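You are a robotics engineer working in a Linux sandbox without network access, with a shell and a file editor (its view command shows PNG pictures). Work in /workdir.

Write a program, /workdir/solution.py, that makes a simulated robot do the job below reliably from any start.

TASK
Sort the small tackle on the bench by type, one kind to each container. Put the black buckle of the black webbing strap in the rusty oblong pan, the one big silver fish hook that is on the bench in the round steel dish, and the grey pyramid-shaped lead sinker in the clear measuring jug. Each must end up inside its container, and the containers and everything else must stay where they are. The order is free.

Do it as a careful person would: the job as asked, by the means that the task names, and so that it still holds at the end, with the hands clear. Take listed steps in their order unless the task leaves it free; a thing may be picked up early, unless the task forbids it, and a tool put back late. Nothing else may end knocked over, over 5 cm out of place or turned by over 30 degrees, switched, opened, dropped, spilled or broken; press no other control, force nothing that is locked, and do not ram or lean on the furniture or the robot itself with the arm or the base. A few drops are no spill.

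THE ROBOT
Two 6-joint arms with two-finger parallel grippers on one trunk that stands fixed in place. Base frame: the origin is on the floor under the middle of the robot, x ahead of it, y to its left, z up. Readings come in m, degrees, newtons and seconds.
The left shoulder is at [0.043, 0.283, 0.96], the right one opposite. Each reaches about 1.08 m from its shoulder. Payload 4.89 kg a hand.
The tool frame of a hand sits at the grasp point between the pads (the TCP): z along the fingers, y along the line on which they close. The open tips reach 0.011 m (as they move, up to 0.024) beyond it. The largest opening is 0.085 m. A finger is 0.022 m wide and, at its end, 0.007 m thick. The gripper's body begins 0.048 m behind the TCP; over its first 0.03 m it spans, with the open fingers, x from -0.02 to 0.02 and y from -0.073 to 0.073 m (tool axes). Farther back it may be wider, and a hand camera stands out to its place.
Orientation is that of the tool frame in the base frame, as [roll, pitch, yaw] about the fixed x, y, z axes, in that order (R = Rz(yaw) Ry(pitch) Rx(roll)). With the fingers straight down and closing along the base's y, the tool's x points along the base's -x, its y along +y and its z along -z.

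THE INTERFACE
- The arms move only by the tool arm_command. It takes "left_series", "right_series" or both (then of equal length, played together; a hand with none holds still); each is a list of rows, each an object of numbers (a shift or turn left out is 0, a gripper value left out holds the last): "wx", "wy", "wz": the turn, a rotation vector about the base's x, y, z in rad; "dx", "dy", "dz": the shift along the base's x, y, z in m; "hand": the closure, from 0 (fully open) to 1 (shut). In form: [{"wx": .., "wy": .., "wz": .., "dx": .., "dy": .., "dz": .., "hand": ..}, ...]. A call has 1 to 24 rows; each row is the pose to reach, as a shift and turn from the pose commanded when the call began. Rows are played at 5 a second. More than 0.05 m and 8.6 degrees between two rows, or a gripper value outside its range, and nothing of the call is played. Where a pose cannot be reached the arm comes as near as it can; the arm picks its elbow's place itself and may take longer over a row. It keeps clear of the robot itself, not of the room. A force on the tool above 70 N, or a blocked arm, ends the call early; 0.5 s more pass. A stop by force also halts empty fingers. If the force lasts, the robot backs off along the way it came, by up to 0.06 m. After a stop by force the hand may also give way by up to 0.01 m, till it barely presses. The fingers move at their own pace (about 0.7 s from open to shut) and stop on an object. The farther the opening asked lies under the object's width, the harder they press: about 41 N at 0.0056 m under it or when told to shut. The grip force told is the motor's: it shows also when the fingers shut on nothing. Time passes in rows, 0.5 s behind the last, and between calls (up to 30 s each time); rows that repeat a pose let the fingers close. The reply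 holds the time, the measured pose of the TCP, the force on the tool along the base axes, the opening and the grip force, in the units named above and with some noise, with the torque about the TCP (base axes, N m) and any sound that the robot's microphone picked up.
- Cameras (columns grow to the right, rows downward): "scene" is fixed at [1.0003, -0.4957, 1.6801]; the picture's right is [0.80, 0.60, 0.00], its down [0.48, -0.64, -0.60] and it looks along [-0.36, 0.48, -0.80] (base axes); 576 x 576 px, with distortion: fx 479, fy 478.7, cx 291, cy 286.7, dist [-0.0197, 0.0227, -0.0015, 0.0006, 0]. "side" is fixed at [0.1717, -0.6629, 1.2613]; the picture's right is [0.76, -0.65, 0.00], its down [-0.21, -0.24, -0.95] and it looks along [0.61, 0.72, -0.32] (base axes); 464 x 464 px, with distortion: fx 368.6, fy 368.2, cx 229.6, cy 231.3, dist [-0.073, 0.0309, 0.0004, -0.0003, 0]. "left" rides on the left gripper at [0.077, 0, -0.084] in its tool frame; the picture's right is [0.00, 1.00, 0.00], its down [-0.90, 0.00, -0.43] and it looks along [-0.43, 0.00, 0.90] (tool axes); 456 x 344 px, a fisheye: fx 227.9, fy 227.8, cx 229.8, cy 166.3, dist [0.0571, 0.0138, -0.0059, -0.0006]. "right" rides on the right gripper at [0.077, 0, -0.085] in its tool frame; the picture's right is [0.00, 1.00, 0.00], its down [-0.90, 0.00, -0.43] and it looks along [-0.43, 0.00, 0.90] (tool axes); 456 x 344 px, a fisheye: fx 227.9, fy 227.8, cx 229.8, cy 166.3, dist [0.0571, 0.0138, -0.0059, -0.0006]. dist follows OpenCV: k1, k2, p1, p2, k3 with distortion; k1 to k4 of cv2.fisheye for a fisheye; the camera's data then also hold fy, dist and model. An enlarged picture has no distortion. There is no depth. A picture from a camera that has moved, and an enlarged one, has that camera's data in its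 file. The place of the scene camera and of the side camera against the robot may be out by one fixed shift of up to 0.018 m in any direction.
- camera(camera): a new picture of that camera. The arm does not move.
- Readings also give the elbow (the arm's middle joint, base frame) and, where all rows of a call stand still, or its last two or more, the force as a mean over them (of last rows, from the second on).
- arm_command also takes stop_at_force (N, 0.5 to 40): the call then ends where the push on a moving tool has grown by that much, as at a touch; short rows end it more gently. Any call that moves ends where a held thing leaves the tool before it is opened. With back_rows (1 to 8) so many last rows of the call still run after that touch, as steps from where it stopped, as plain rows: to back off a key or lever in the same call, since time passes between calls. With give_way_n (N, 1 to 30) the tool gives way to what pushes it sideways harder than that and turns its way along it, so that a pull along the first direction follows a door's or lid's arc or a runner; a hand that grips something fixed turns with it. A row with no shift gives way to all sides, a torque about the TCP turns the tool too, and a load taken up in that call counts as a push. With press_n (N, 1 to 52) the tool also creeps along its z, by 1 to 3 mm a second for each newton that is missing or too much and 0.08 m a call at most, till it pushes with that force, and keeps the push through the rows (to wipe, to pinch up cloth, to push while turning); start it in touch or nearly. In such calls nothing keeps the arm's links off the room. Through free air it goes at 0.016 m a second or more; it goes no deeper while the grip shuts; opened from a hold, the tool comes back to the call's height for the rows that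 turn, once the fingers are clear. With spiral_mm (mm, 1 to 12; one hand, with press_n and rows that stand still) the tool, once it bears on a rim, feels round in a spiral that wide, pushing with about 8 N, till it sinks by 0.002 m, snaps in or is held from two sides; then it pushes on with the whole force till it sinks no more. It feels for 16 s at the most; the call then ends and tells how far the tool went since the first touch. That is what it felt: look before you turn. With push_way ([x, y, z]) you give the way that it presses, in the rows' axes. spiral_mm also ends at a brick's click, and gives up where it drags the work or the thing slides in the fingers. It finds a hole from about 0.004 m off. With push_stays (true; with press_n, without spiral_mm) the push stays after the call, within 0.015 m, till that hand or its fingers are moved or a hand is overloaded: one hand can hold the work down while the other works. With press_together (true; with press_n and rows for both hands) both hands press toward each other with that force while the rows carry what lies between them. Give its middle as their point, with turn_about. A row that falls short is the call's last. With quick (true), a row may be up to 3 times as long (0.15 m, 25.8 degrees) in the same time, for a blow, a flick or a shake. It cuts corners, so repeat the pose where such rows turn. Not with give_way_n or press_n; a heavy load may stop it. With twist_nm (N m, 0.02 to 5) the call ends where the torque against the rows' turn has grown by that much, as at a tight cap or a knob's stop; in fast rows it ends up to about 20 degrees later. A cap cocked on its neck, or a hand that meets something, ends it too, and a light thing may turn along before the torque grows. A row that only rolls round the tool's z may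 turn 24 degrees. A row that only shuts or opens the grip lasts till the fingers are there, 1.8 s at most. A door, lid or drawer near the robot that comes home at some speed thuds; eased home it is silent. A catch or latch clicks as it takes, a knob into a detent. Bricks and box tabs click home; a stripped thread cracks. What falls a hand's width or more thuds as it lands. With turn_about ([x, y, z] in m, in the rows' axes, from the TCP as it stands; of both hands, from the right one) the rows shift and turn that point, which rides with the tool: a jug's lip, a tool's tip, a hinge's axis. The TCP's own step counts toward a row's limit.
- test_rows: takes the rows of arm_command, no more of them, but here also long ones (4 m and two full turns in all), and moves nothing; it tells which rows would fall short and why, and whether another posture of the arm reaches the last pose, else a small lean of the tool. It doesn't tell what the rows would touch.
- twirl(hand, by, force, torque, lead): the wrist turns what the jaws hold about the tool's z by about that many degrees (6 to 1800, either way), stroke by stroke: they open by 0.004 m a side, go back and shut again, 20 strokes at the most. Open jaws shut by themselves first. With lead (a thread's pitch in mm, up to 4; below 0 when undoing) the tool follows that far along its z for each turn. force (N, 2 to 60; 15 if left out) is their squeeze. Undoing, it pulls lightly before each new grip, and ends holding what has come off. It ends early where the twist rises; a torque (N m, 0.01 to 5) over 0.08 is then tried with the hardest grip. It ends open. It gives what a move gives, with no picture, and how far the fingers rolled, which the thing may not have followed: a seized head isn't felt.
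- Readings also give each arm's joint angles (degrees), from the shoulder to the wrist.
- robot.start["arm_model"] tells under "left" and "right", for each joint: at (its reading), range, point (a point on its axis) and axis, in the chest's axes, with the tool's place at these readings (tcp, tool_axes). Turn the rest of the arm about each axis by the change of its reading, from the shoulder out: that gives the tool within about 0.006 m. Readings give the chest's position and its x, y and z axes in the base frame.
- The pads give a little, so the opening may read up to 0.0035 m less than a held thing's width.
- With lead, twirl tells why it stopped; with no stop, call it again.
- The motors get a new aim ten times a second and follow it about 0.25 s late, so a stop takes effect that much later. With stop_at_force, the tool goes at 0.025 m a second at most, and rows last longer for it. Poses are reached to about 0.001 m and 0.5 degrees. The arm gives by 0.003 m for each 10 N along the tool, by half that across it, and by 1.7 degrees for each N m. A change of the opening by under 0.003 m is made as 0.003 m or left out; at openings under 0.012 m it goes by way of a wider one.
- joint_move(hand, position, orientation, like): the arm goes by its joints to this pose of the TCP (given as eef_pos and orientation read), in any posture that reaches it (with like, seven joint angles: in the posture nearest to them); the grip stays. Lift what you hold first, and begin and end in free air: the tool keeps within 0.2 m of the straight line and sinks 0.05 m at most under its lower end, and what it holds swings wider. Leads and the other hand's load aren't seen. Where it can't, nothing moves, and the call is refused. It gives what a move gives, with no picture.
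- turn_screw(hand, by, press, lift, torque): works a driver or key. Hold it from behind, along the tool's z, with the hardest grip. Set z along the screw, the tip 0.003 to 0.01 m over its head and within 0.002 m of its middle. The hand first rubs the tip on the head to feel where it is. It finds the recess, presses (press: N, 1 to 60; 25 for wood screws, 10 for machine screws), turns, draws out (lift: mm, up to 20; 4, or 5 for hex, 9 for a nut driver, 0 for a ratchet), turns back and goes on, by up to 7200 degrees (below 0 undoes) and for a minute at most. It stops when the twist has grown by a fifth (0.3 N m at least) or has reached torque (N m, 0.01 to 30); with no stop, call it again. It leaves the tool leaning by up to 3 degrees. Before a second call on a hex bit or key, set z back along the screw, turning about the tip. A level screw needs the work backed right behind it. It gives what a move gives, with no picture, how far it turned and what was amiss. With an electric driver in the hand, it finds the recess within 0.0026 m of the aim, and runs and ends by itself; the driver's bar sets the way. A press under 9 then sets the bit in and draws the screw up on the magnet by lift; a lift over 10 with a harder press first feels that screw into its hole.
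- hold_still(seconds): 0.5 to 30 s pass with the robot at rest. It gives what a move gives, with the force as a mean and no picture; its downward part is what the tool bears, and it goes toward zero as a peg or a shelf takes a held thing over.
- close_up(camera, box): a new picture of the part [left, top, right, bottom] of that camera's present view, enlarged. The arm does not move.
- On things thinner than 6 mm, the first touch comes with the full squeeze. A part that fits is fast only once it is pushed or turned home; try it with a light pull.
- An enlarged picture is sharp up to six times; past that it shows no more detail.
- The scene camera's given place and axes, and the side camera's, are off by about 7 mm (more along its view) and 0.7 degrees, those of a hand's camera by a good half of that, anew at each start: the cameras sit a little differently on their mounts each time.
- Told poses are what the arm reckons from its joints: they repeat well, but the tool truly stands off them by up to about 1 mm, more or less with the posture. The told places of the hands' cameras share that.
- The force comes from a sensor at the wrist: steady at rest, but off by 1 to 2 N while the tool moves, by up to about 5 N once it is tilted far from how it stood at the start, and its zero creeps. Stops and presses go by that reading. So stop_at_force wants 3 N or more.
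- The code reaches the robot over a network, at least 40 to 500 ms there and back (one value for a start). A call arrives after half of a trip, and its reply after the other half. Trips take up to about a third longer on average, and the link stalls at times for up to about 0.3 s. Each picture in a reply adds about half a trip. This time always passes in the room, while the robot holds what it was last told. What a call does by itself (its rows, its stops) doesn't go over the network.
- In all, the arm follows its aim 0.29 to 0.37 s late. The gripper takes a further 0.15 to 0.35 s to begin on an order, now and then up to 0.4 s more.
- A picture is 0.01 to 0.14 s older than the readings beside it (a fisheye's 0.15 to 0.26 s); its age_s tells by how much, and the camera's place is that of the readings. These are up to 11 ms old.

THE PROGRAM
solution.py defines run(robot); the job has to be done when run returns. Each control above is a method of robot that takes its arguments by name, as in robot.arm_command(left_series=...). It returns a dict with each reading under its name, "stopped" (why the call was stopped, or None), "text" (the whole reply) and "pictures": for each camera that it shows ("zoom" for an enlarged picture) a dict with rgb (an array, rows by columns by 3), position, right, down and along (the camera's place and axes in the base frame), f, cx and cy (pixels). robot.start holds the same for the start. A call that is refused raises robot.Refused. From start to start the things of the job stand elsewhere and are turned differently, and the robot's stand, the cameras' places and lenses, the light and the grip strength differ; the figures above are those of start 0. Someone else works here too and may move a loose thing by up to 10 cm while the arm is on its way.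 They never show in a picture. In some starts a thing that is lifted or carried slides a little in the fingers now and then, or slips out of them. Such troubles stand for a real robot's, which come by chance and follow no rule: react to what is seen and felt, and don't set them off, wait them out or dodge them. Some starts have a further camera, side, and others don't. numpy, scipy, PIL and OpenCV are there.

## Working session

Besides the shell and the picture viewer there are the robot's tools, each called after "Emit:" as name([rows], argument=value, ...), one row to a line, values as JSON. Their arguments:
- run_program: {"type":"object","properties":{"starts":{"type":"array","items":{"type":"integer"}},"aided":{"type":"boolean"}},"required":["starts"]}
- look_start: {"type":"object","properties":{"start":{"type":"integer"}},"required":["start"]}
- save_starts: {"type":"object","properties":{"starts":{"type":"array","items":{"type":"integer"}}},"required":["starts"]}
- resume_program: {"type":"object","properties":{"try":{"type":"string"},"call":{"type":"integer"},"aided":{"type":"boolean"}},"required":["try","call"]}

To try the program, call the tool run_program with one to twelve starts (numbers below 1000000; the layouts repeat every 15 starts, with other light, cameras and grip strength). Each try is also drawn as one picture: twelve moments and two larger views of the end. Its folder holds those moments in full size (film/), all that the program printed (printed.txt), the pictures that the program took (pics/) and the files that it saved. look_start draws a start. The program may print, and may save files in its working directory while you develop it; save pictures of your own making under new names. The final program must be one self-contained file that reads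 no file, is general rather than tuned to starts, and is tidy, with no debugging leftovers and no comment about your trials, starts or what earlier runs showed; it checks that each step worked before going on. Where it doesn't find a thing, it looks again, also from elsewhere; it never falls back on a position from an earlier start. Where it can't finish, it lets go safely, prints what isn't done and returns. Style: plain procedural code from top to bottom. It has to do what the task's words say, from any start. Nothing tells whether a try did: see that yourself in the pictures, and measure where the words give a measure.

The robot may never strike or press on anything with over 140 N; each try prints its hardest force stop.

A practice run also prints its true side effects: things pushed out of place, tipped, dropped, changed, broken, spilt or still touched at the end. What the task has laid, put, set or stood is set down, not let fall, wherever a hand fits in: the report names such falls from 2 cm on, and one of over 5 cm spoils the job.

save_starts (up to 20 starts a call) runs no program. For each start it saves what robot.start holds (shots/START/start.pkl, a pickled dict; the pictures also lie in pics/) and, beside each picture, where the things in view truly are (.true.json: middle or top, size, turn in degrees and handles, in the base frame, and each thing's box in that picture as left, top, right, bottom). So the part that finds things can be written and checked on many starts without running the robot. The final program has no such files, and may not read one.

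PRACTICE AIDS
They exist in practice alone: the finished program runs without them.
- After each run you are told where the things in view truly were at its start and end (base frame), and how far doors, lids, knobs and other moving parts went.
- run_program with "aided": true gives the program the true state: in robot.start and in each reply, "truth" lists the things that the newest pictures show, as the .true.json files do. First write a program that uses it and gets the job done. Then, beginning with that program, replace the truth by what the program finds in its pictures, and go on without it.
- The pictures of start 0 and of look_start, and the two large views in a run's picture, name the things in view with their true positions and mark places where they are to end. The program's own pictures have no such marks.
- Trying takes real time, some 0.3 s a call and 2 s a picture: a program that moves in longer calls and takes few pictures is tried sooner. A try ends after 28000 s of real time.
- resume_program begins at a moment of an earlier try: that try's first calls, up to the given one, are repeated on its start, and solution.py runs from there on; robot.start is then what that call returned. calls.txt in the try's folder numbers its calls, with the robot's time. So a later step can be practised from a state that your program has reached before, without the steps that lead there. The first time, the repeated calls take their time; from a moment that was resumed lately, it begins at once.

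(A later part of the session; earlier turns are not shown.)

```bash
cd /workdir && wc -l main.py main_old4.py && sed -n 1,400p main.py
```

```text
  1069 main.py
  1049 main_old4.py
  2118 total
"""Sorts the tackle: the sinker into the jug, the hook into the dish and the strap's buckle into the pan.

Everything is found by fitting outlines to the edges in the hand cameras' pictures.
Lengths are in metres and angles in radians, but the outlines are drawn in millimetres and degrees.
"""
from itertools import product

import cv2
import numpy as np
from scipy.ndimage import binary_dilation, binary_opening, distance_transform_edt, label, maximum_filter1d
from scipy.optimize import least_squares, minimize
from scipy.spatial import ConvexHull, cKDTree
from scipy.spatial.transform import Rotation

JOBS = (('sinker', 'jug'), ('hook', 'dish'), ('buckle', 'pan'))
CONTAINERS = [container for _, container in JOBS]
LUMPS = {'sinker': {'areas': (0.00015, 0.0011), 'spread': 0.04, 'gaps': (0.005, 0.06), 'spare': 0.001},
         'buckle': {'areas': (0.0006, 0.006), 'spread': 0.16, 'gaps': (0, 0.04), 'spare': -0.0012}}
ATTEMPTS = 14

UP = np.array([0.0, 0.0, 1.0])
FINGERS_DOWN = np.diag([-1.0, 1.0, -1.0])
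ARM_BASE = {'left': np.array([0.06, 0.42]), 'right': np.array([0.06, -0.42])}
PARKED = {'left': np.array([0.36, 0.42, 1.2]), 'right': np.array([0.36, -0.42, 1.2])}
UPRIGHT_REACH = 0.90
FULL_GAP = 0.085
ROW = ('dx', 'dy', 'dz', 'wx', 'wy', 'wz')

WORK_AREA = (0.36, -0.50, 1.04, 0.64)
ROUGH_BENCH_HEIGHT = 0.80
TRAVEL_HEIGHT = 0.22
CARRY_HEIGHT = 0.07
OVER_RIM = 0.038
STRAP_LIFT = 0.29
SLIDE = 0.05
APPROACH = 0.13
TALL = 0.11
CALIBRATION_SPOT = {'left': (0.64, 0.30), 'right': (0.64, 0.05)}
SURVEY_SPOTS = {'left': ((0.60, 0.20), (0.60, 0.46), (0.80, 0.44), (0.80, 0.20)),
                'right': ((0.58, -0.05), (0.79, -0.08), (0.79, -0.30), (0.58, -0.30))}
WIDE, MEDIUM, NEAR = [125, 0, 335, 200], [150, 40, 310, 200], [160, 0, 300, 140]


# Shapes

def unit(angle):
    return np.array([np.cos(angle), np.sin(angle)])


def arc(radius, start, end, z, middle=(0, 0)):
    return [(*(middle + radius * unit(a)), z) for a in np.radians(np.linspace(start, end, 25))]


def oblong(a, b, z):
    """The two halves of an oblong with round corners and bowed sides."""
    quarter = np.array([(1, 0, 1), (0.99, 0.7, 1), (0.965, 0.85, 1), (0.9, 0.95, 1), (0.5, 0.985, 1), (0, 1, 1)])
    half = np.r_[quarter, quarter[-2::-1] * (-1, 1, 1)] * (a, b, z)
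    return [half, half * (1, -1, 1)]


def model(parts, inside, **facts):
    """A shape to look for: evenly spread points and tangents along each part of its outline, and points inside it."""
    points, tangents = [], []
    for line in parts:
        line = np.array(line, float) / 1000
        run = np.r_[0, np.cumsum(np.linalg.norm(np.diff(line, axis=0), axis=1))]
        cuts = np.array([np.interp(np.linspace(0, run[-1], 49), run, c) for c in line.T]).T
        points.append((cuts[1:] + cuts[:-1]) / 2)
        tangents.append(np.diff(cuts, axis=0))
    return dict(facts, points=np.array(points), tangents=np.array(tangents), inside=np.array(inside, float) / 1000)


def hook_model(side):
    parts = [[(0, -13.2, 1), (25, -13.2, 1)], [(25, -13.2, 1), (49, -13.2, 1)], arc(13.1, 180, 270, 1),
             arc(13.1, 90, 180, 1), [(0, 13.2, 1), (15, 10.6, 1)], arc(3.3, 0, 360, 1, (52.4, -13.2))]
    return model([np.array(part) * (1, side, 1) for part in parts], [(x, -13.2 * side, 1) for x in range(0, 48, 4)],
                 level=0.001, cell=0.0008, turns=range(0, 360, 5), sizes=(0.95, 1.05), free=[0, 1, 3, 4],
                 least=0.45, tones=((-9, -0.95), (9, -0.08)), middle=0.021, spare=-0.0012,
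                 flats=((-10, 0), (-7, 9), (-7, -9), (50, -13.2 * side)),
                 grips=((4, 0, 0, 30), (21, -6.6 * side, 90, 70), (28, -13.2 * side, 0, 4)))


def sinker_model():
    parts = [[(-5.5, -10, 19.7), (32, -2.8, 5.4)], [(-5.5, 10, 19.7), (32, 2.8, 5.4)],
             [(-5.5, -10, 19.7), (-5.5, 10, 19.7)]]
    return model(parts, [(x, y * (9 - x / 5.2), 17.6 - 0.38 * x) for x in range(-2, 28, 4) for y in (-0.5, 0, 0.5)],
                 level=0.015, cell=0.0008, turns=range(0, 360, 8), sizes=(0.95, 1.07), free=[0, 1, 3, 4],
                 least=0.54, tones=((-9, -0.95), (9, -0.15)), middle=0.012, spare=0.001, headroom=0.005,
                 flats=(), grips=((2.5, 0, 0, 19),))


def buckle_model(face_up):
    """Face up the buckle shows its bars; face down only its sides show, beside the strap's short end."""
    if face_up:
        parts = [[(-13, y, 4), (13, 1.06 * y, 4)] for y in (-11.5, 11.5)]
        parts += [[(x, -10, 4), (x, 10, 4)] for x in (-13.2, -2.5, 3.3, 13)]
    else:
        parts = [[(-13, y, 4), (-13, 1.26 * y, 4), (13.3, 1.39 * y, 4), (13.3, y, 4)] for y in (-9, 9)]
        parts += [[(-15, y, 4), (-52.5, y, 4), (-52.5, 0, 4)] for y in (-9, 9)]
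    return model(parts, [(x, y, 4) for x in range(-10, 11, 5) for y in range(-8, 9, 4)],
                 level=0.004, cell=0.0006, turns=range(0, 360, 10 if face_up else 5), sizes=(1.0,), free=[0, 1, 3],
                 least=0.26 if face_up else 0.55, tones=((-9, -0.95), (0.4, -0.15)), middle=0, spare=-0.001,
                 flats=((0, 0), (8, 0), (-8, 0), (0, 6), (0, -6)), grips=((0, 0, 0, 25), (0, 0, 90, 27)))


def pan_model():
    return model(oblong(114.5, 62, 57) + oblong(104.5, 55.5, 57), np.concatenate(oblong(97, 48, 30)),
                 level=0.057, cell=0.0016, turns=range(0, 180, 3), sizes=(0.96, 1.0, 1.04), free=[0, 1, 3, 4, 5],
                 least=0.44, tones=((-9, -0.48), (-0.2, 9)), room=(0.1, 0.048), roundness=8, floor=0.003, release=0.03, reach=0.94)


def dish_model():
    return model([arc(73.5, 0, 180, 42), arc(73.5, 180, 360, 42), arc(62, 0, 360, 14)], arc(35, 0, 360, 14),
                 level=0.042, cell=0.0014, turns=(0,), sizes=np.arange(0.88, 1.13, 0.03), free=[0, 1, 4],
                 least=0.5, tones=((-9, -0.95), (9, -0.15)), room=(0.062, 0.062), roundness=2, floor=0.014, release=0.037, reach=0.94)


def jug_model():
    halves = [[(96, 9 * side, 131)] + arc(59, 9 * side, 125 * side, 145) + [(-69, 9 * side, 145), (-71, 0, 145)]
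              for side in (1, -1)]
    return model(halves + [arc(48, 0, 360, 2)], arc(35, 0, 360, 2),
                 level=0.145, cell=0.0012, turns=range(0, 360, 6), sizes=(0.95, 1.0, 1.05), free=[0, 1, 3, 4],
                 least=0.38, tones=((-9, -0.45), (9, 9)), room=(0.05, 0.05), roundness=2, floor=0.002, release=0.109, reach=0.86)


MODELS = {'dish': [dish_model()], 'pan': [pan_model()], 'jug': [jug_model()], 'sinker': [sinker_model()],
          'hook': [hook_model(1), hook_model(-1)], 'buckle': [buckle_model(True), buckle_model(False)]}


def placed(pose, points):
    """Points of a model at pose: x, y, z, yaw, size and relative width."""
    x, y, z, yaw, size, width = pose
    c, s = unit(yaw)
    return (np.asarray(points) * size * (1, width, 1)) @ np.array([[c, s, 0], [-s, c, 0], [0, 0, 1]]) + (x, y, z)


def middle_of(fit):
    return placed(fit['pose'], (fit['model'].get('middle', 0), 0, 0))


def outline_of(fit):
    return placed(fit['pose'], fit['model']['points'].reshape(-1, 3))


def around(point, half):
    return point[0] - half, point[1] - half, point[0] + half, point[1] + half


def in_area(point, area):
    return area[0] < point[0] < area[2] and area[1] < point[1] < area[3]


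def on_bench(job, points):
    return (points[..., :2] @ job['edges'][:, :2].T + job['edges'][:, 2]).max(-1) < 0.005


def lies_in(job, point, container):
    if container not in job['found']:
        return False
    shape, (x, y, _, yaw, size, _) = (job['found'][container][key] for key in ('model', 'pose'))
    local = np.array([unit(yaw), unit(yaw + np.pi / 2)]) @ (point[:2] - (x, y)) / size
    return np.linalg.norm(local / shape['room'], shape['roundness']) < 1


# Camera geometry

def corrected(view, fix):
    """The view with its camera shifted and turned on its mount by fix."""
    return dict(view, position=view['position'] + fix[:3] @ view['axes'],
                axes=Rotation.from_rotvec(fix[3:]).as_matrix() @ view['axes'])


def project(view, points):
    local = (points - view['position']) @ view['axes'].T
    return local[..., :2] / np.maximum(local[..., 2:], 1e-3) * view['f'] + view['centre']


def on_plane(view, pixels, z):
    rays = np.c_[(pixels - view['centre']) / view['f'], np.ones(len(pixels))] @ view['axes']
    return view['position'][:2] + rays[:, :2] * (z - view['position'][2]) / rays[:, 2:]


def shared_marks(views, z):
    """For each two views, the pixels of the marks in the wood that both show."""
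    sift = cv2.SIFT_create(1200, contrastThreshold=0.01)
    marks, pairs = [], []
    for index, view in enumerate(views):
        grey = np.log(view['rgb'].mean(2).astype(np.float32) + 10)
        detail = np.clip(128 + 400 * (grey - cv2.GaussianBlur(grey, (0, 0), 12)), 0, 255)
        points, looks = sift.detectAndCompute(detail.astype(np.uint8), None)
        if len(points) < 10:
            continue
        pixels = np.array([point.pt for point in points])
        for other, other_pixels, other_looks in marks:
            matches = [(m.queryIdx, m.trainIdx) for m, n in cv2.BFMatcher().knnMatch(looks, other_looks, 2)
                       if m.distance < 0.8 * n.distance]
            ours, theirs = np.array(matches, int).reshape(-1, 2).T
            a, b = pixels[ours], other_pixels[theirs]
            near = np.linalg.norm(on_plane(view, a, z) - on_plane(views[other], b, z), axis=1) < 0.04
            if near.sum() >= 10:
                pairs.append((index, other, a[near], b[near]))
        marks.append((index, pixels, looks))
    return pairs


def calibration(views, z):
    """How each hand camera sits on its mount, and the bench's height, so that the views agree on the wood."""
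    pairs = shared_marks(views, z)
    likely = np.tile([0.003, 0.003, 0.006, 0.005, 0.005, 0.005], 2)

    def gaps(x):
        fixed = [corrected(view, x[:6] if view['hand'] == 'left' else x[6:12]) for view in views]
        return np.concatenate([on_plane(fixed[i], a, x[12]) - on_plane(fixed[j], b, x[12]) for i, j, a, b in pairs])

    if not pairs:
        return None
    share = np.concatenate([np.full(len(a), min(1, 40 / len(a))) for _, _, a, _ in pairs])
    x = np.r_[np.zeros(12), z]
    for spread in (0.012, 0.006, 0.003, 0.002, 0.001, 0.001):
        weight = np.sqrt(share)[:, None] / (1 + (gaps(x) ** 2).sum(1, keepdims=True) / spread ** 2) / 0.001
        x = least_squares(lambda x: np.r_[(gaps(x) * weight).ravel(), x[:12] / likely], x, x_scale=0.01).x
    return {'left': x[:6], 'right': x[6:12]}, x[12]


# Finding shapes in pictures

def tones_of(rgb):
    """Lightness and warmth of each pixel."""
    logs = np.log(rgb.astype(np.float32) + 8)
    return np.stack([logs.mean(-1), logs[..., 0] - logs[..., 2]], -1)


def warmth_scale(views):
    """The warmth of the wood in a hand's sweep, and a factor that evens out its contrast with the floor in front."""
    warmth = np.array([tones_of(view['rgb'])[..., 1] for view in views])
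    wood, floor = np.percentile(warmth, 75), np.median(warmth[0, :warmth.shape[1] // 8])
    return wood, 0.43 / max(wood - floor, 0.2)


def top_view(view, area, z, cell):
    """The view laid on the level z over area (x0, y0, x1, y1): its tones against the wood's, and its edges."""
    x, y = np.meshgrid(np.arange(area[0], area[2], cell), np.arange(area[1], area[3], cell), indexing='ij')
    pixels = project(view, np.dstack([x, y, np.full_like(x, z)])).astype(np.float32)
    picture = view['rgb'].astype(np.float32)
    shrink = cell * view['f'] / (view['position'][2] - z)
    if shrink > 1.2:
        picture = cv2.GaussianBlur(picture, (0, 0), 0.4 * shrink)
    flat = cv2.remap(picture, pixels, None, cv2.INTER_LINEAR, borderMode=cv2.BORDER_REPLICATE)
    last_row = min(picture.shape[0], project(view, view['fingertips'])[1])
    seen = ((pixels > 3) & (pixels < (picture.shape[1] - 4, last_row - 4))).all(2)
    tones = (tones_of(flat) - view['wood']) * view['gain']
    smooth = cv2.GaussianBlur(tones, (0, 0), 0.7) * np.float32([1, 1.5])
    field = ((cv2.Sobel(smooth, cv2.CV_32F, 0, 1) + 1j * cv2.Sobel(smooth, cv2.CV_32F, 1, 0)) ** 2).sum(2) / 64
    grain = cv2.GaussianBlur(np.minimum(np.abs(field), 0.01), (0, 0), 6)
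    field = field / (np.abs(field) + 0.012 ** 2 + 0.3 * grain) * seen
    return {'tones': tones, 'edges': np.dstack([field.real, field.imag]).astype(np.float32),
            'seen': seen.astype(np.float32), 'eye': view['position'], 'corner': np.array(area[:2]), 'z': z, 'cell': cell}


def cells(sheet, points):
    rays = points - sheet['eye']
    flat = sheet['eye'][:2] + rays[..., :2] * (sheet['z'] - sheet['eye'][2]) / rays[..., 2:]
    return (flat - sheet['corner']) / sheet['cell']


def sample(layer, at):
    return cv2.remap(layer, at[..., ::-1].astype(np.float32), None, cv2.INTER_LINEAR)


def edge_directions(tangents):
    angle = 2 * np.arctan2(tangents[..., 1], tangents[..., 0])
    return -np.stack([np.cos(angle), np.sin(angle)], -1)


def agreement(sheets, layers, shape, pose):
    """For each part of the outline, how well edges follow it (1 at best), and how much of it is in view."""
    points, ahead = placed(pose, shape['points']), placed(pose, shape['points'] + shape['tangents'])
    total = seen = 0
    for sheet, layer in zip(sheets, layers):
        at = cells(sheet, points)
        shown = sample(sheet['seen'], at)
        total = total + shown * (sample(layer, at) * edge_directions(cells(sheet, ahead) - at)).sum(2)
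        seen = seen + shown
    return total.sum(1) / (seen.sum(1) + 2), np.minimum(seen, 1).mean(1)


def radius_of(shape):
    return np.linalg.norm(shape['points'][..., :2], axis=-1).max()


def candidates(views, shape, area, z, count):
    """The best poses for the shape in area, found by sliding its outline over the views' joined edges."""
    cell = shape['cell']
    half = int(radius_of(shape) * max(shape['sizes']) / (2 * cell)) + 1
    padded = np.array(area) + 2 * cell * half * np.array([-1, -1, 1, 1])
    field = seen = 0
    for view in views:
        sheet = top_view(view, padded, z + shape['level'], cell)
        field, seen = field + sheet['edges'], seen + sheet['seen']
    field = field / np.maximum(seen, 1)[..., None]
    field = (cv2.GaussianBlur(field, (0, 0), 1.6) - 0.7 * cv2.GaussianBlur(field, (0, 0), 7))[::2, ::2]
    level = np.abs(shape['points'][..., 2].mean(1) - shape['level']) < 0.02
    options = [(yaw, size, 1) for yaw in np.radians(shape['turns']) for size in shape['sizes']]
    best, which = -np.inf, 0
    for index, option in enumerate(options):
        pose = (0, 0, 0, *option)
        at = np.rint(placed(pose, shape['points'][level])[..., :2].reshape(-1, 2) / (2 * cell)).astype(int)
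        stencil = np.zeros((2 * half + 1, 2 * half + 1, 2), np.float32)
        np.add.at(stencil, tuple((at + half).T), edge_directions(placed(pose, shape['tangents'][level])).reshape(-1, 2))
        score = cv2.matchTemplate(field, stencil, cv2.TM_CCORR)
        best, which = np.maximum(best, score), np.where(score > best, index, which)
    poses = []
    for _ in range(count):
        i, j = np.unravel_index(best.argmax(), best.shape)
        poses.append(np.array([area[0] + 2 * cell * i, area[1] + 2 * cell * j, z, *options[which[i, j]]]))
        cv2.circle(best, (int(j), int(i)), 6, float(best.min()), -1)
    return poses


def strain(pose):
    return 2 * (pose[4] - 1) ** 2 + 6 * (pose[5] - 1) ** 2


def refine(views, shape, pose, free):
    """Fits the outline to the edges in the views, varying the entries free of its pose."""
    cell, radius = shape['cell'], radius_of(shape)
    area = around(pose, 1.25 * radius + 0.5 * shape['level'] + 0.015)
    sheets = [top_view(view, area, pose[2] + shape['level'], cell) for view in views]
    sheets = [sheet for sheet in sheets if sheet['seen'].any()] or sheets[:1]
    moves = np.diag([cell, cell, 0, cell / radius, cell / radius, cell / radius])[free]

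    def cost(x):
        trial = pose + x @ moves
        return strain(trial) - agreement(sheets, layers, shape, trial)[0].mean()

    x = np.zeros(len(free))
    for blur in (2.5, 1.2):
        layers = [cv2.GaussianBlur(sheet['edges'], (0, 0), blur) for sheet in sheets]
        simplex = x + np.r_[np.zeros((1, len(x))), blur * np.eye(len(x))]
        x = minimize(cost, x, method='Nelder-Mead', options={'initial_simplex': simplex, 'xatol': 0.1, 'fatol': 0.002}).x
    pose = pose + x @ moves
    parts, seen = agreement(sheets, layers, shape, pose)
    inside = placed(pose, shape['inside'])[None]
    tones = np.concatenate([sample(sheet['tones'], cells(sheet, inside))[sample(sheet['seen'], cells(sheet, inside)) > 0.99]
                            for sheet in sheets])
    return {'model': shape, 'pose': pose, 'parts': parts, 'seen': seen,
            'tones': np.median(tones, 0) if len(tones) else np.zeros(2)}


def merit(fit):
    """How well a fit shows its shape; 0 where its size or its tones are wrong."""
    (low, high), sizes = fit['model']['tones'], fit['model']['sizes']
    parts = fit['parts'][fit['seen'] > 0.25]
    if not (len(parts) and sizes[0] - 0.06 < fit['pose'][4] < sizes[-1] + 0.11
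            and (fit['tones'] > low).all() and (fit['tones'] < high).all()):
        return 0
    return (parts.mean() + 3 * parts.min()) / 4 - strain(fit['pose'])


def convincing(job, name, fit):
    """Whether a fit is good and in a likely place.

    Steel in the steel dish shows less well than on wood, and a dark fold of the strap can look much like the sinker.
    """
    spot, least = middle_of(fit), fit['model']['least']
    within = [other for other in CONTAINERS if other != name and lies_in(job, spot, other)]
    likely = not within if name in CONTAINERS else bool(within) or on_bench(job, spot)
    if name == 'hook' and 'dish' in within:
        least *= 0.75
    if name == 'sinker' and fit['tones'][0] < -0.3:
        least *= 1.18
    return merit(fit) > least and likely and in_area(spot, WORK_AREA)


def keep_best(job, name, fits, in_view):
    """Notes the best of the fits as the named thing's place. False where none is convincing."""
    fits = [fit for fit in fits if fit['seen'].mean() > in_view and convincing(job, name, fit)]
    if fits:
        job['found'][name] = max(fits, key=lambda fit: merit(fit) - fit['model']['least'])
    return bool(fits)


def find(job, views, name, area):
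    """Looks for the named thing in area: on the bench and, if it is small, also on top of something."""
    count = 16 if area == WORK_AREA else 8
    for z in job['bench'] + np.array([0] if name in CONTAINERS else [0, 0.06]):
        fits = [refine(views, shape, pose, shape['free'])
                for shape in MODELS[name] for pose in candidates(views, shape, area, z, count)]
        if keep_best(job, name, fits, 0.7 if name in CONTAINERS else 0.95):
            return True
    return False


def still_there(job, view, name):
    """Whether a view of a part of the container shows it at its place, which it then sets right."""
    fit = job['found'][name]
    fit = refine([view], fit['model'], fit['pose'], [0, 1])
    there = fit['parts'] @ fit['seen'] > fit['model']['least'] * max(fit['seen'].sum(), 1.5)
    if there:
        job['found'][name] = fit
```

```bash
cd /workdir && sed -n 400,760p main.py
```

```text
        job['found'][name] = fit
    return there


def off_wood(job, views, cell):
    """For each cell of the work area, how many views show wood there, how many something else, how many a container."""
    counts = 0
    for view in views:
        sheet = top_view(view, WORK_AREA, job['bench'] + 0.007, cell)
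        kind = np.uint8(sheet['tones'][..., 1] < -0.28)
        for fit in [job['found'][name] for name in CONTAINERS if name in job['found']]:
            hull = cv2.convexHull(np.int32(np.rint(cells(sheet, outline_of(fit))[:, ::-1])).copy())
            cv2.fillConvexPoly(kind, hull, 2)
        counts = counts + (kind == np.arange(3)[:, None, None]) * sheet['seen']
    return counts


def cell_points(mask, cell):
    return WORK_AREA[:2] + cell * np.dstack(np.indices(mask.shape))


def patches(mask, thinnest):
    """The separate patches of the mask, without what is thinner than so many cells, the biggest first."""
    labels, count = label(binary_opening(mask, np.ones((thinnest, thinnest))))
    return sorted((labels == number + 1 for number in range(count)), key=np.sum, reverse=True)


def map_bench(job, views):
    """Notes the front and side edges of the bench, which is the biggest stretch of wood."""
    wood, other, _ = off_wood(job, views, 0.005)
    edges = ConvexHull(cell_points(wood, 0.005)[patches(wood > other, 3)[0]]).equations
    job['edges'] = edges[edges[:, 0] < 0.3]


def map_clutter(job, views):
    """Notes points on all that is neither bare wood nor a container, and which of them are no part of the tackle.

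    Big things on the bench count as tall, the floor and small things as flat.
    """
    wood, other, hidden = off_wood(job, views, 0.005)
    grid = cell_points(wood, 0.005)
    floor = ~on_bench(job, grid)
    tall = binary_opening((other > wood + hidden) & ~floor, np.ones((11, 11)))
    taken = floor | (other >= wood + hidden)
    points = np.c_[grid[taken], job['bench'] + TALL * tall[taken]]
    apart = [np.linalg.norm(points - job['found'][thing]['pose'][:3], axis=1) > 0.15
             for thing in LUMPS if thing in job['found']]
    job['clutter'] = np.r_[points, points[tall[taken]] - TALL / 2 * UP]
    job['others'] = points[(floor | tall)[taken] | np.all(apart, axis=0)]


def lump_fit(job, name, spot, grips):
    """A fit for a thing of which no more is known than where to grip it."""
    shape = dict(LUMPS[name], grips=grips, flats=())
    return {'model': shape, 'pose': np.r_[spot[:2], job['bench'], 0, 1, 1], 'lump': True}


def lump_grips(points, thickness):
    """The thickest place of a lump, and grips across this and its other thick places."""
    middle, grips = points[thickness.argmax()], []
    while thickness.any() and len(grips) < 8:
        spot = points[thickness.argmax()]
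        near = np.linalg.norm(points - spot, axis=1) < 0.028
        x, y = np.linalg.eigh(np.cov(points[near].T))[1][:, 1]
        grips.append((*(1000 * (spot - middle)), np.degrees(np.arctan2(y, x)), 20))
        thickness = thickness * ~near
    return middle, grips + [(0, 0, grips[0][2] + 90, 20)]


def find_lump(job, views, name, area):
    """Looks for the sinker or the strap as a grey lump where there was bare wood, for when it has fallen askew."""
    if name not in LUMPS:
        return False
    least, most = LUMPS[name]['areas']
    wood, other, hidden = off_wood(job, views, 0.002)
    grid = cell_points(wood, 0.002)
    distance, nearest = cKDTree(job['others'][:, :2]).query(grid, distance_upper_bound=0.007)
    tall = np.r_[job['others'][:, 2] > job['bench'], False][nearest]
    doubtful = tall | np.pad((wood + other + hidden)[3:-3, 3:-3] == 0, 3, constant_values=True)
    for lump in patches(((other > wood) | doubtful) & (np.isinf(distance) | tall), 5):
        border = binary_dilation(lump, iterations=6) & ~binary_dilation(lump, iterations=3)
        if (least < lump.sum() * 0.002 ** 2 < most and wood[border].sum() > 3.5 * other[border].sum()
                and not doubtful[lump].any() and in_area(grid[lump].mean(0), area)):
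            job['found'][name] = lump_fit(job, name, *lump_grips(grid[lump], distance_transform_edt(lump)[lump]))
            return True
    return False


def obstacles(job, but=None):
    outlines = [outline_of(job['found'][name]) for name in CONTAINERS if name in job['found'] and name != but]
    return np.concatenate([job['clutter']] + outlines)


# Moving

def pose_of(job, hand):
    turn = Rotation.from_euler('xyz', job['now'][hand + '_orientation'], degrees=True).as_matrix()
    return np.array(job['now'][hand + '_eef_pos']), turn


def gap_of(job, hand):
    return job['now'][hand + '_finger_gap']


def yaw_of(turn):
    return np.arctan2(-turn[0, 1], turn[1, 1])


def wrapped(angle, period):
    return (angle + period / 2) % period - period / 2


def reach(hand, point):
    return np.linalg.norm(point[..., :2] - ARM_BASE[hand], axis=-1)


def nearer_hand(point):
    return min(ARM_BASE, key=lambda hand: reach(hand, point))


def heading(hand, point):
    """The direction of the arm's plane with the tool at the point."""
    x, y = point[:2] - ARM_BASE[hand]
    return np.arctan2(y, x) + np.arcsin(0.134 / reach(hand, point)) * np.sign(ARM_BASE[hand][1])


def fingertips(gap):
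    """How far the fingertips stand out beyond the TCP at this opening."""
    return np.sqrt(0.057 ** 2 - (gap / 2 - 0.0055) ** 2) - 0.0324


def within_reach(hand, point, lean):
    """Whether the arm gets the tool to the point with its fingers leaning outwards by this angle."""
    wrist_out = np.sqrt(reach(hand, point) ** 2 - 0.134 ** 2) - 0.242 * np.sin(lean) - 0.1 * np.cos(lean)
    wrist_up = point[2] - 0.96 + 0.242 * np.cos(lean) - 0.1 * np.sin(lean)
    return np.hypot(wrist_out, wrist_up) < 0.795


def pointing_down(hand, point, yaw, least_lean=0):
    """The tool's orientation at yaw, leaning outwards no more than the arm needs to reach the point."""
    leans = np.radians(np.arange(45, least_lean - 1, -1))
    lean = leans[within_reach(hand, point, leans)].min(initial=leans[0])
    turn = Rotation.from_rotvec([*(lean * unit(heading(hand, point) - np.pi / 2)), 0]) * Rotation.from_rotvec(yaw * UP)
    return turn.as_matrix() @ FINGERS_DOWN


def crowding(points, tcp, turn, gap, span=0):
    """By how much the points come nearer than is comfortable to the gripper, its camera and a load of this span."""
    x, y, z = ((points - tcp) @ turn).T
    wide = np.interp(-z, (-0.024, 0.01, 0.028, 0.068), (gap / 2 + 0.007, gap / 2 + 0.014, gap / 2 + 0.032, 0.068))
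    thick = np.interp(-z, (0, 0.03, 0.07, 0.08), (0.011, 0.02, 0.02, 0.045))
    gripper = np.max([abs(y) - wide, abs(x) - np.maximum(thick, span), z - 0.024], axis=0)
    camera = np.linalg.norm([x - 0.08, y, np.maximum(z + 0.1, 0)], axis=0) - 0.03
    return 0.01 - np.minimum(gripper, camera).min(initial=0.01)


def standing_near(job, point):
    """The points of obstacles that stand up from the bench within the gripper's span of the point."""
    points = obstacles(job)
    return points[(points[:, 2] > job['bench'] + 0.02) & (np.linalg.norm(points[:, :2] - point[:2], axis=1) < 0.2)]


def way_out(job, point):
    """The level direction that leads from the point away from the walls near it, also from under a rim."""
    walls = [job['clutter'][job['clutter'][:, 2] > job['bench']]]
    for name, fit in job['found'].items():
        if name in CONTAINERS:
            scale = 1.3 if lies_in(job, point, name) else 0.7
            walls.append(placed(fit['pose'], scale * fit['model']['points'].reshape(-1, 3)))
    apart = (point - np.concatenate(walls)) * (1, 1, 0)
    push = (np.linalg.norm(apart, axis=1) + 0.005) ** -6 @ apart
    return push / np.linalg.norm(push)


def wall_within(job, point, distance):
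    return (np.linalg.norm(standing_near(job, point)[:, :2] - point[:2], axis=1) < distance).any()


def follow(job, hand, poses, step, **guard):
    """Moves the tool through the poses in straight lines. False where it is stopped on the way or falls short."""
    path = [pose_of(job, hand)]
    for (start, facing), (target, turn) in zip(path + poses, poses):
        swing = Rotation.from_matrix(turn @ facing.T).as_rotvec()
        count = 1 + int(max(np.linalg.norm(target - start) / step, np.linalg.norm(swing) / 0.125))
        path += [(start + share * (target - start), Rotation.from_rotvec(share * swing).as_matrix() @ facing)
                 for share in (np.arange(count) + 0.5) / count]
    path += 2 * poses[-1:]
    for last in reversed(range(len(path) - 1, 0, -24)):
        (start, facing), *batch = path[max(last - 24, 0):last + 1]
        shifts = [np.r_[target - start, Rotation.from_matrix(turn @ facing.T).as_rotvec()] for target, turn in batch]
        rows = [dict(zip(ROW, shift.tolist())) for shift in shifts]
        job['now'] = job['robot'].arm_command(**{hand + '_series': rows}, **guard)
        if job['now']['stopped']:
            return False
    short = pose_of(job, hand)[0] - poses[-1][0]
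    if np.linalg.norm(short) < 0.006:
        return True
    if np.linalg.norm(job['now'][hand + '_ft_force']) > 8:
        job['now'] = job['robot'].arm_command(**{hand + '_series': 2 * [dict(zip(ROW, short.tolist()))]})
    return False


def move(job, hand, target, turn, step=0.045, **guard):
    """Moves the tool straight to one pose, turning the way round that the wrist allows."""
    start, facing = pose_of(job, hand)
    poses = [(target, turn)]
    if abs(yaw_of(turn) - yaw_of(facing)) > 2.4:
        halfway = (start + target) / 2
        poses.insert(0, (halfway, pointing_down(hand, halfway, (yaw_of(turn) + yaw_of(facing)) / 2)))
    return follow(job, hand, poses, step, **guard)


def move_over(job, hand, spot, z, yaw, step=0.035, **guard):
    target = np.r_[spot[:2], z]
    return move(job, hand, target, pointing_down(hand, target, yaw), step, **guard)


def advance(job, hand, by, step, **guard):
    """Moves the tool along its fingers."""
    start, turn = pose_of(job, hand)
    return move(job, hand, start + by * turn[:, 2], turn, step, **guard)


def rise(job, hand, z):
    start, turn = pose_of(job, hand)
    return start[2] > z - 0.005 or move_over(job, hand, start, z, yaw_of(turn))


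def set_gap(job, hand, gap):
    job['now'] = job['robot'].arm_command(**{hand + '_series': [{'hand': float(np.clip(1 - gap / FULL_GAP, 0, 1))}]})


def park(job, hand):
    if np.linalg.norm(pose_of(job, hand)[0] - PARKED[hand]) > 0.01:
        rise(job, hand, job['bench'] + TRAVEL_HEIGHT)
        move(job, hand, PARKED[hand], FINGERS_DOWN)


def travel(job, hand, target, turn):
    """Takes the empty hand to the target above everything on the bench, with the other hand out of the way."""
    park(job, 'left' if hand == 'right' else 'right')
    rise(job, hand, min(target[2], job['bench'] + TRAVEL_HEIGHT))
    return move(job, hand, target, turn)


# Looking

def snapshot(job, hand, box):
    picture = job['robot'].close_up(camera=hand, box=box)['pictures']['zoom']
    tcp, turn = pose_of(job, hand)
    return {'hand': hand, 'rgb': picture['rgb'], 'f': picture['f'], 'centre': np.array([picture['cx'], picture['cy']]),
            'position': np.array(picture['position']), 'axes': np.array([picture[k] for k in ('right', 'down', 'along')]),
            'fingertips': tcp + turn @ (0.012, 0, 0.026)}


def adjusted(job, view):
    lightness, (warmth, gain) = np.median(tones_of(view['rgb'])[..., 0]), job['warmth'][view['hand']]
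    return dict(corrected(view, job['fix'][view['hand']]), wood=np.float32([lightness, warmth]), gain=np.float32([1, gain]))


def look(job, hand, box):
    return adjusted(job, snapshot(job, hand, box))


def view_pose(hand, point, distance, yaw):
    """The tool's pose from which its camera looks straight down at the point."""
    for lean in range(0, 45, 2):
        turn = pointing_down(hand, point, yaw, lean)
        tcp = point - turn @ (0.07, 0, distance - 0.085)
        if pointing_down(hand, tcp, yaw)[2, 2] <= turn[2, 2] + 1e-6:
            break
    return tcp, turn


def sweep(job, hand):
    """Pictures of this hand's side of the bench, each time from somewhat different places."""
    aside = 0.03 * min(job['surveys'], 1) * unit(2.4 * job['surveys'])
    views = []
    for spot in SURVEY_SPOTS[hand]:
        target = np.r_[spot + aside, job['bench'] + 0.34]
        travel(job, hand, target, pointing_down(hand, target, 0, 15 * (spot[0] > 0.7)))
        views.append(snapshot(job, hand, WIDE))
    return views


def first_survey(job):
    """Calibrates the cameras on the bench and looks for everything. False where the bench can't be made out."""
    close, wide = [], []
    for hand in ARM_BASE:
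        for yaw, height in ((-1.2, 0.18), (0, 0.30), (1.2, 0.18)):
            target = np.r_[CALIBRATION_SPOT[hand], job['bench'] + height]
            travel(job, hand, target, pointing_down(hand, target, yaw))
            close.append(snapshot(job, hand, MEDIUM))
        views = sweep(job, hand)
        job['warmth'][hand] = warmth_scale(views)
        wide += views
    job['surveys'] += 1
    result = calibration(close + wide, job['bench'])
    if result is None:
        return False
    job['fix'], job['bench'] = result
    views = [adjusted(job, view) for view in wide]
    map_bench(job, views)
    for name in MODELS:
        find(job, views, name, WORK_AREA)
    map_clutter(job, views)
    return True


def look_at(job, spot, distance, yaw, box):
    """A view of the spot on the bench from above."""
    point = np.r_[np.clip(spot[:2], WORK_AREA[:2], WORK_AREA[2:]), job['bench']]
    hand = nearer_hand(point)
    travel(job, hand, *view_pose(hand, point, distance, yaw))
    return look(job, hand, box)


def views_round(job, spot, aside):
    """Wide views of the spot from above and from three sides, each taken when it is asked for."""
    for way, yaw in ((0, 0), (unit(1.3), 0.8), (unit(3.1), 0), (unit(-1.3), -0.8)):
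        yield look_at(job, spot[:2] + aside * way, 0.42, yaw, WIDE)


def look_again(job, name, lumps=True):
    """Looks for the thing where it was last, then round about from several sides."""
    if name not in job['found']:
        return False
    spot, views = middle_of(job['found'][name]), []
    if name not in CONTAINERS and find(job, [look_at(job, spot, 0.29, 0, NEAR)], name, around(spot, 0.05)):
        return True
    for view in views_round(job, spot, 0.033 if name in CONTAINERS else 0.1):
        if find(job, [view], name, around(spot, 0.14)):
            return True
        views.append(view)
    return lumps and find_lump(job, views, name, WORK_AREA)


def locate(job, name):
    """Looks for the thing near its last place, then all over the bench. True where it has been seen from above."""
    if look_again(job, name):
        return True
    views = [adjusted(job, view) for hand in ARM_BASE for view in sweep(job, hand)]
    job['surveys'] += 1
    known = dict(job['found'])
    if (find(job, views, name, WORK_AREA) or find_lump(job, views, name, WORK_AREA)) and look_again(job, name):
        return True
    job['found'] = known
    return False


# Handling

def holding(job, hand):
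    return gap_of(job, hand) > 0.0004 and job['now'][hand + '_gripper_force'] > 5


def choose_grasp(job, hand, fit):
    """The plainest way to take the thing that keeps clear of its neighbours and hasn't been in vain before."""
    shape, near = fit['model'], standing_near(job, fit['pose'])
    tilts = (0,) if shape['flats'] else (0, -17, 17, -32, 32)
    best, least = None, np.inf
```

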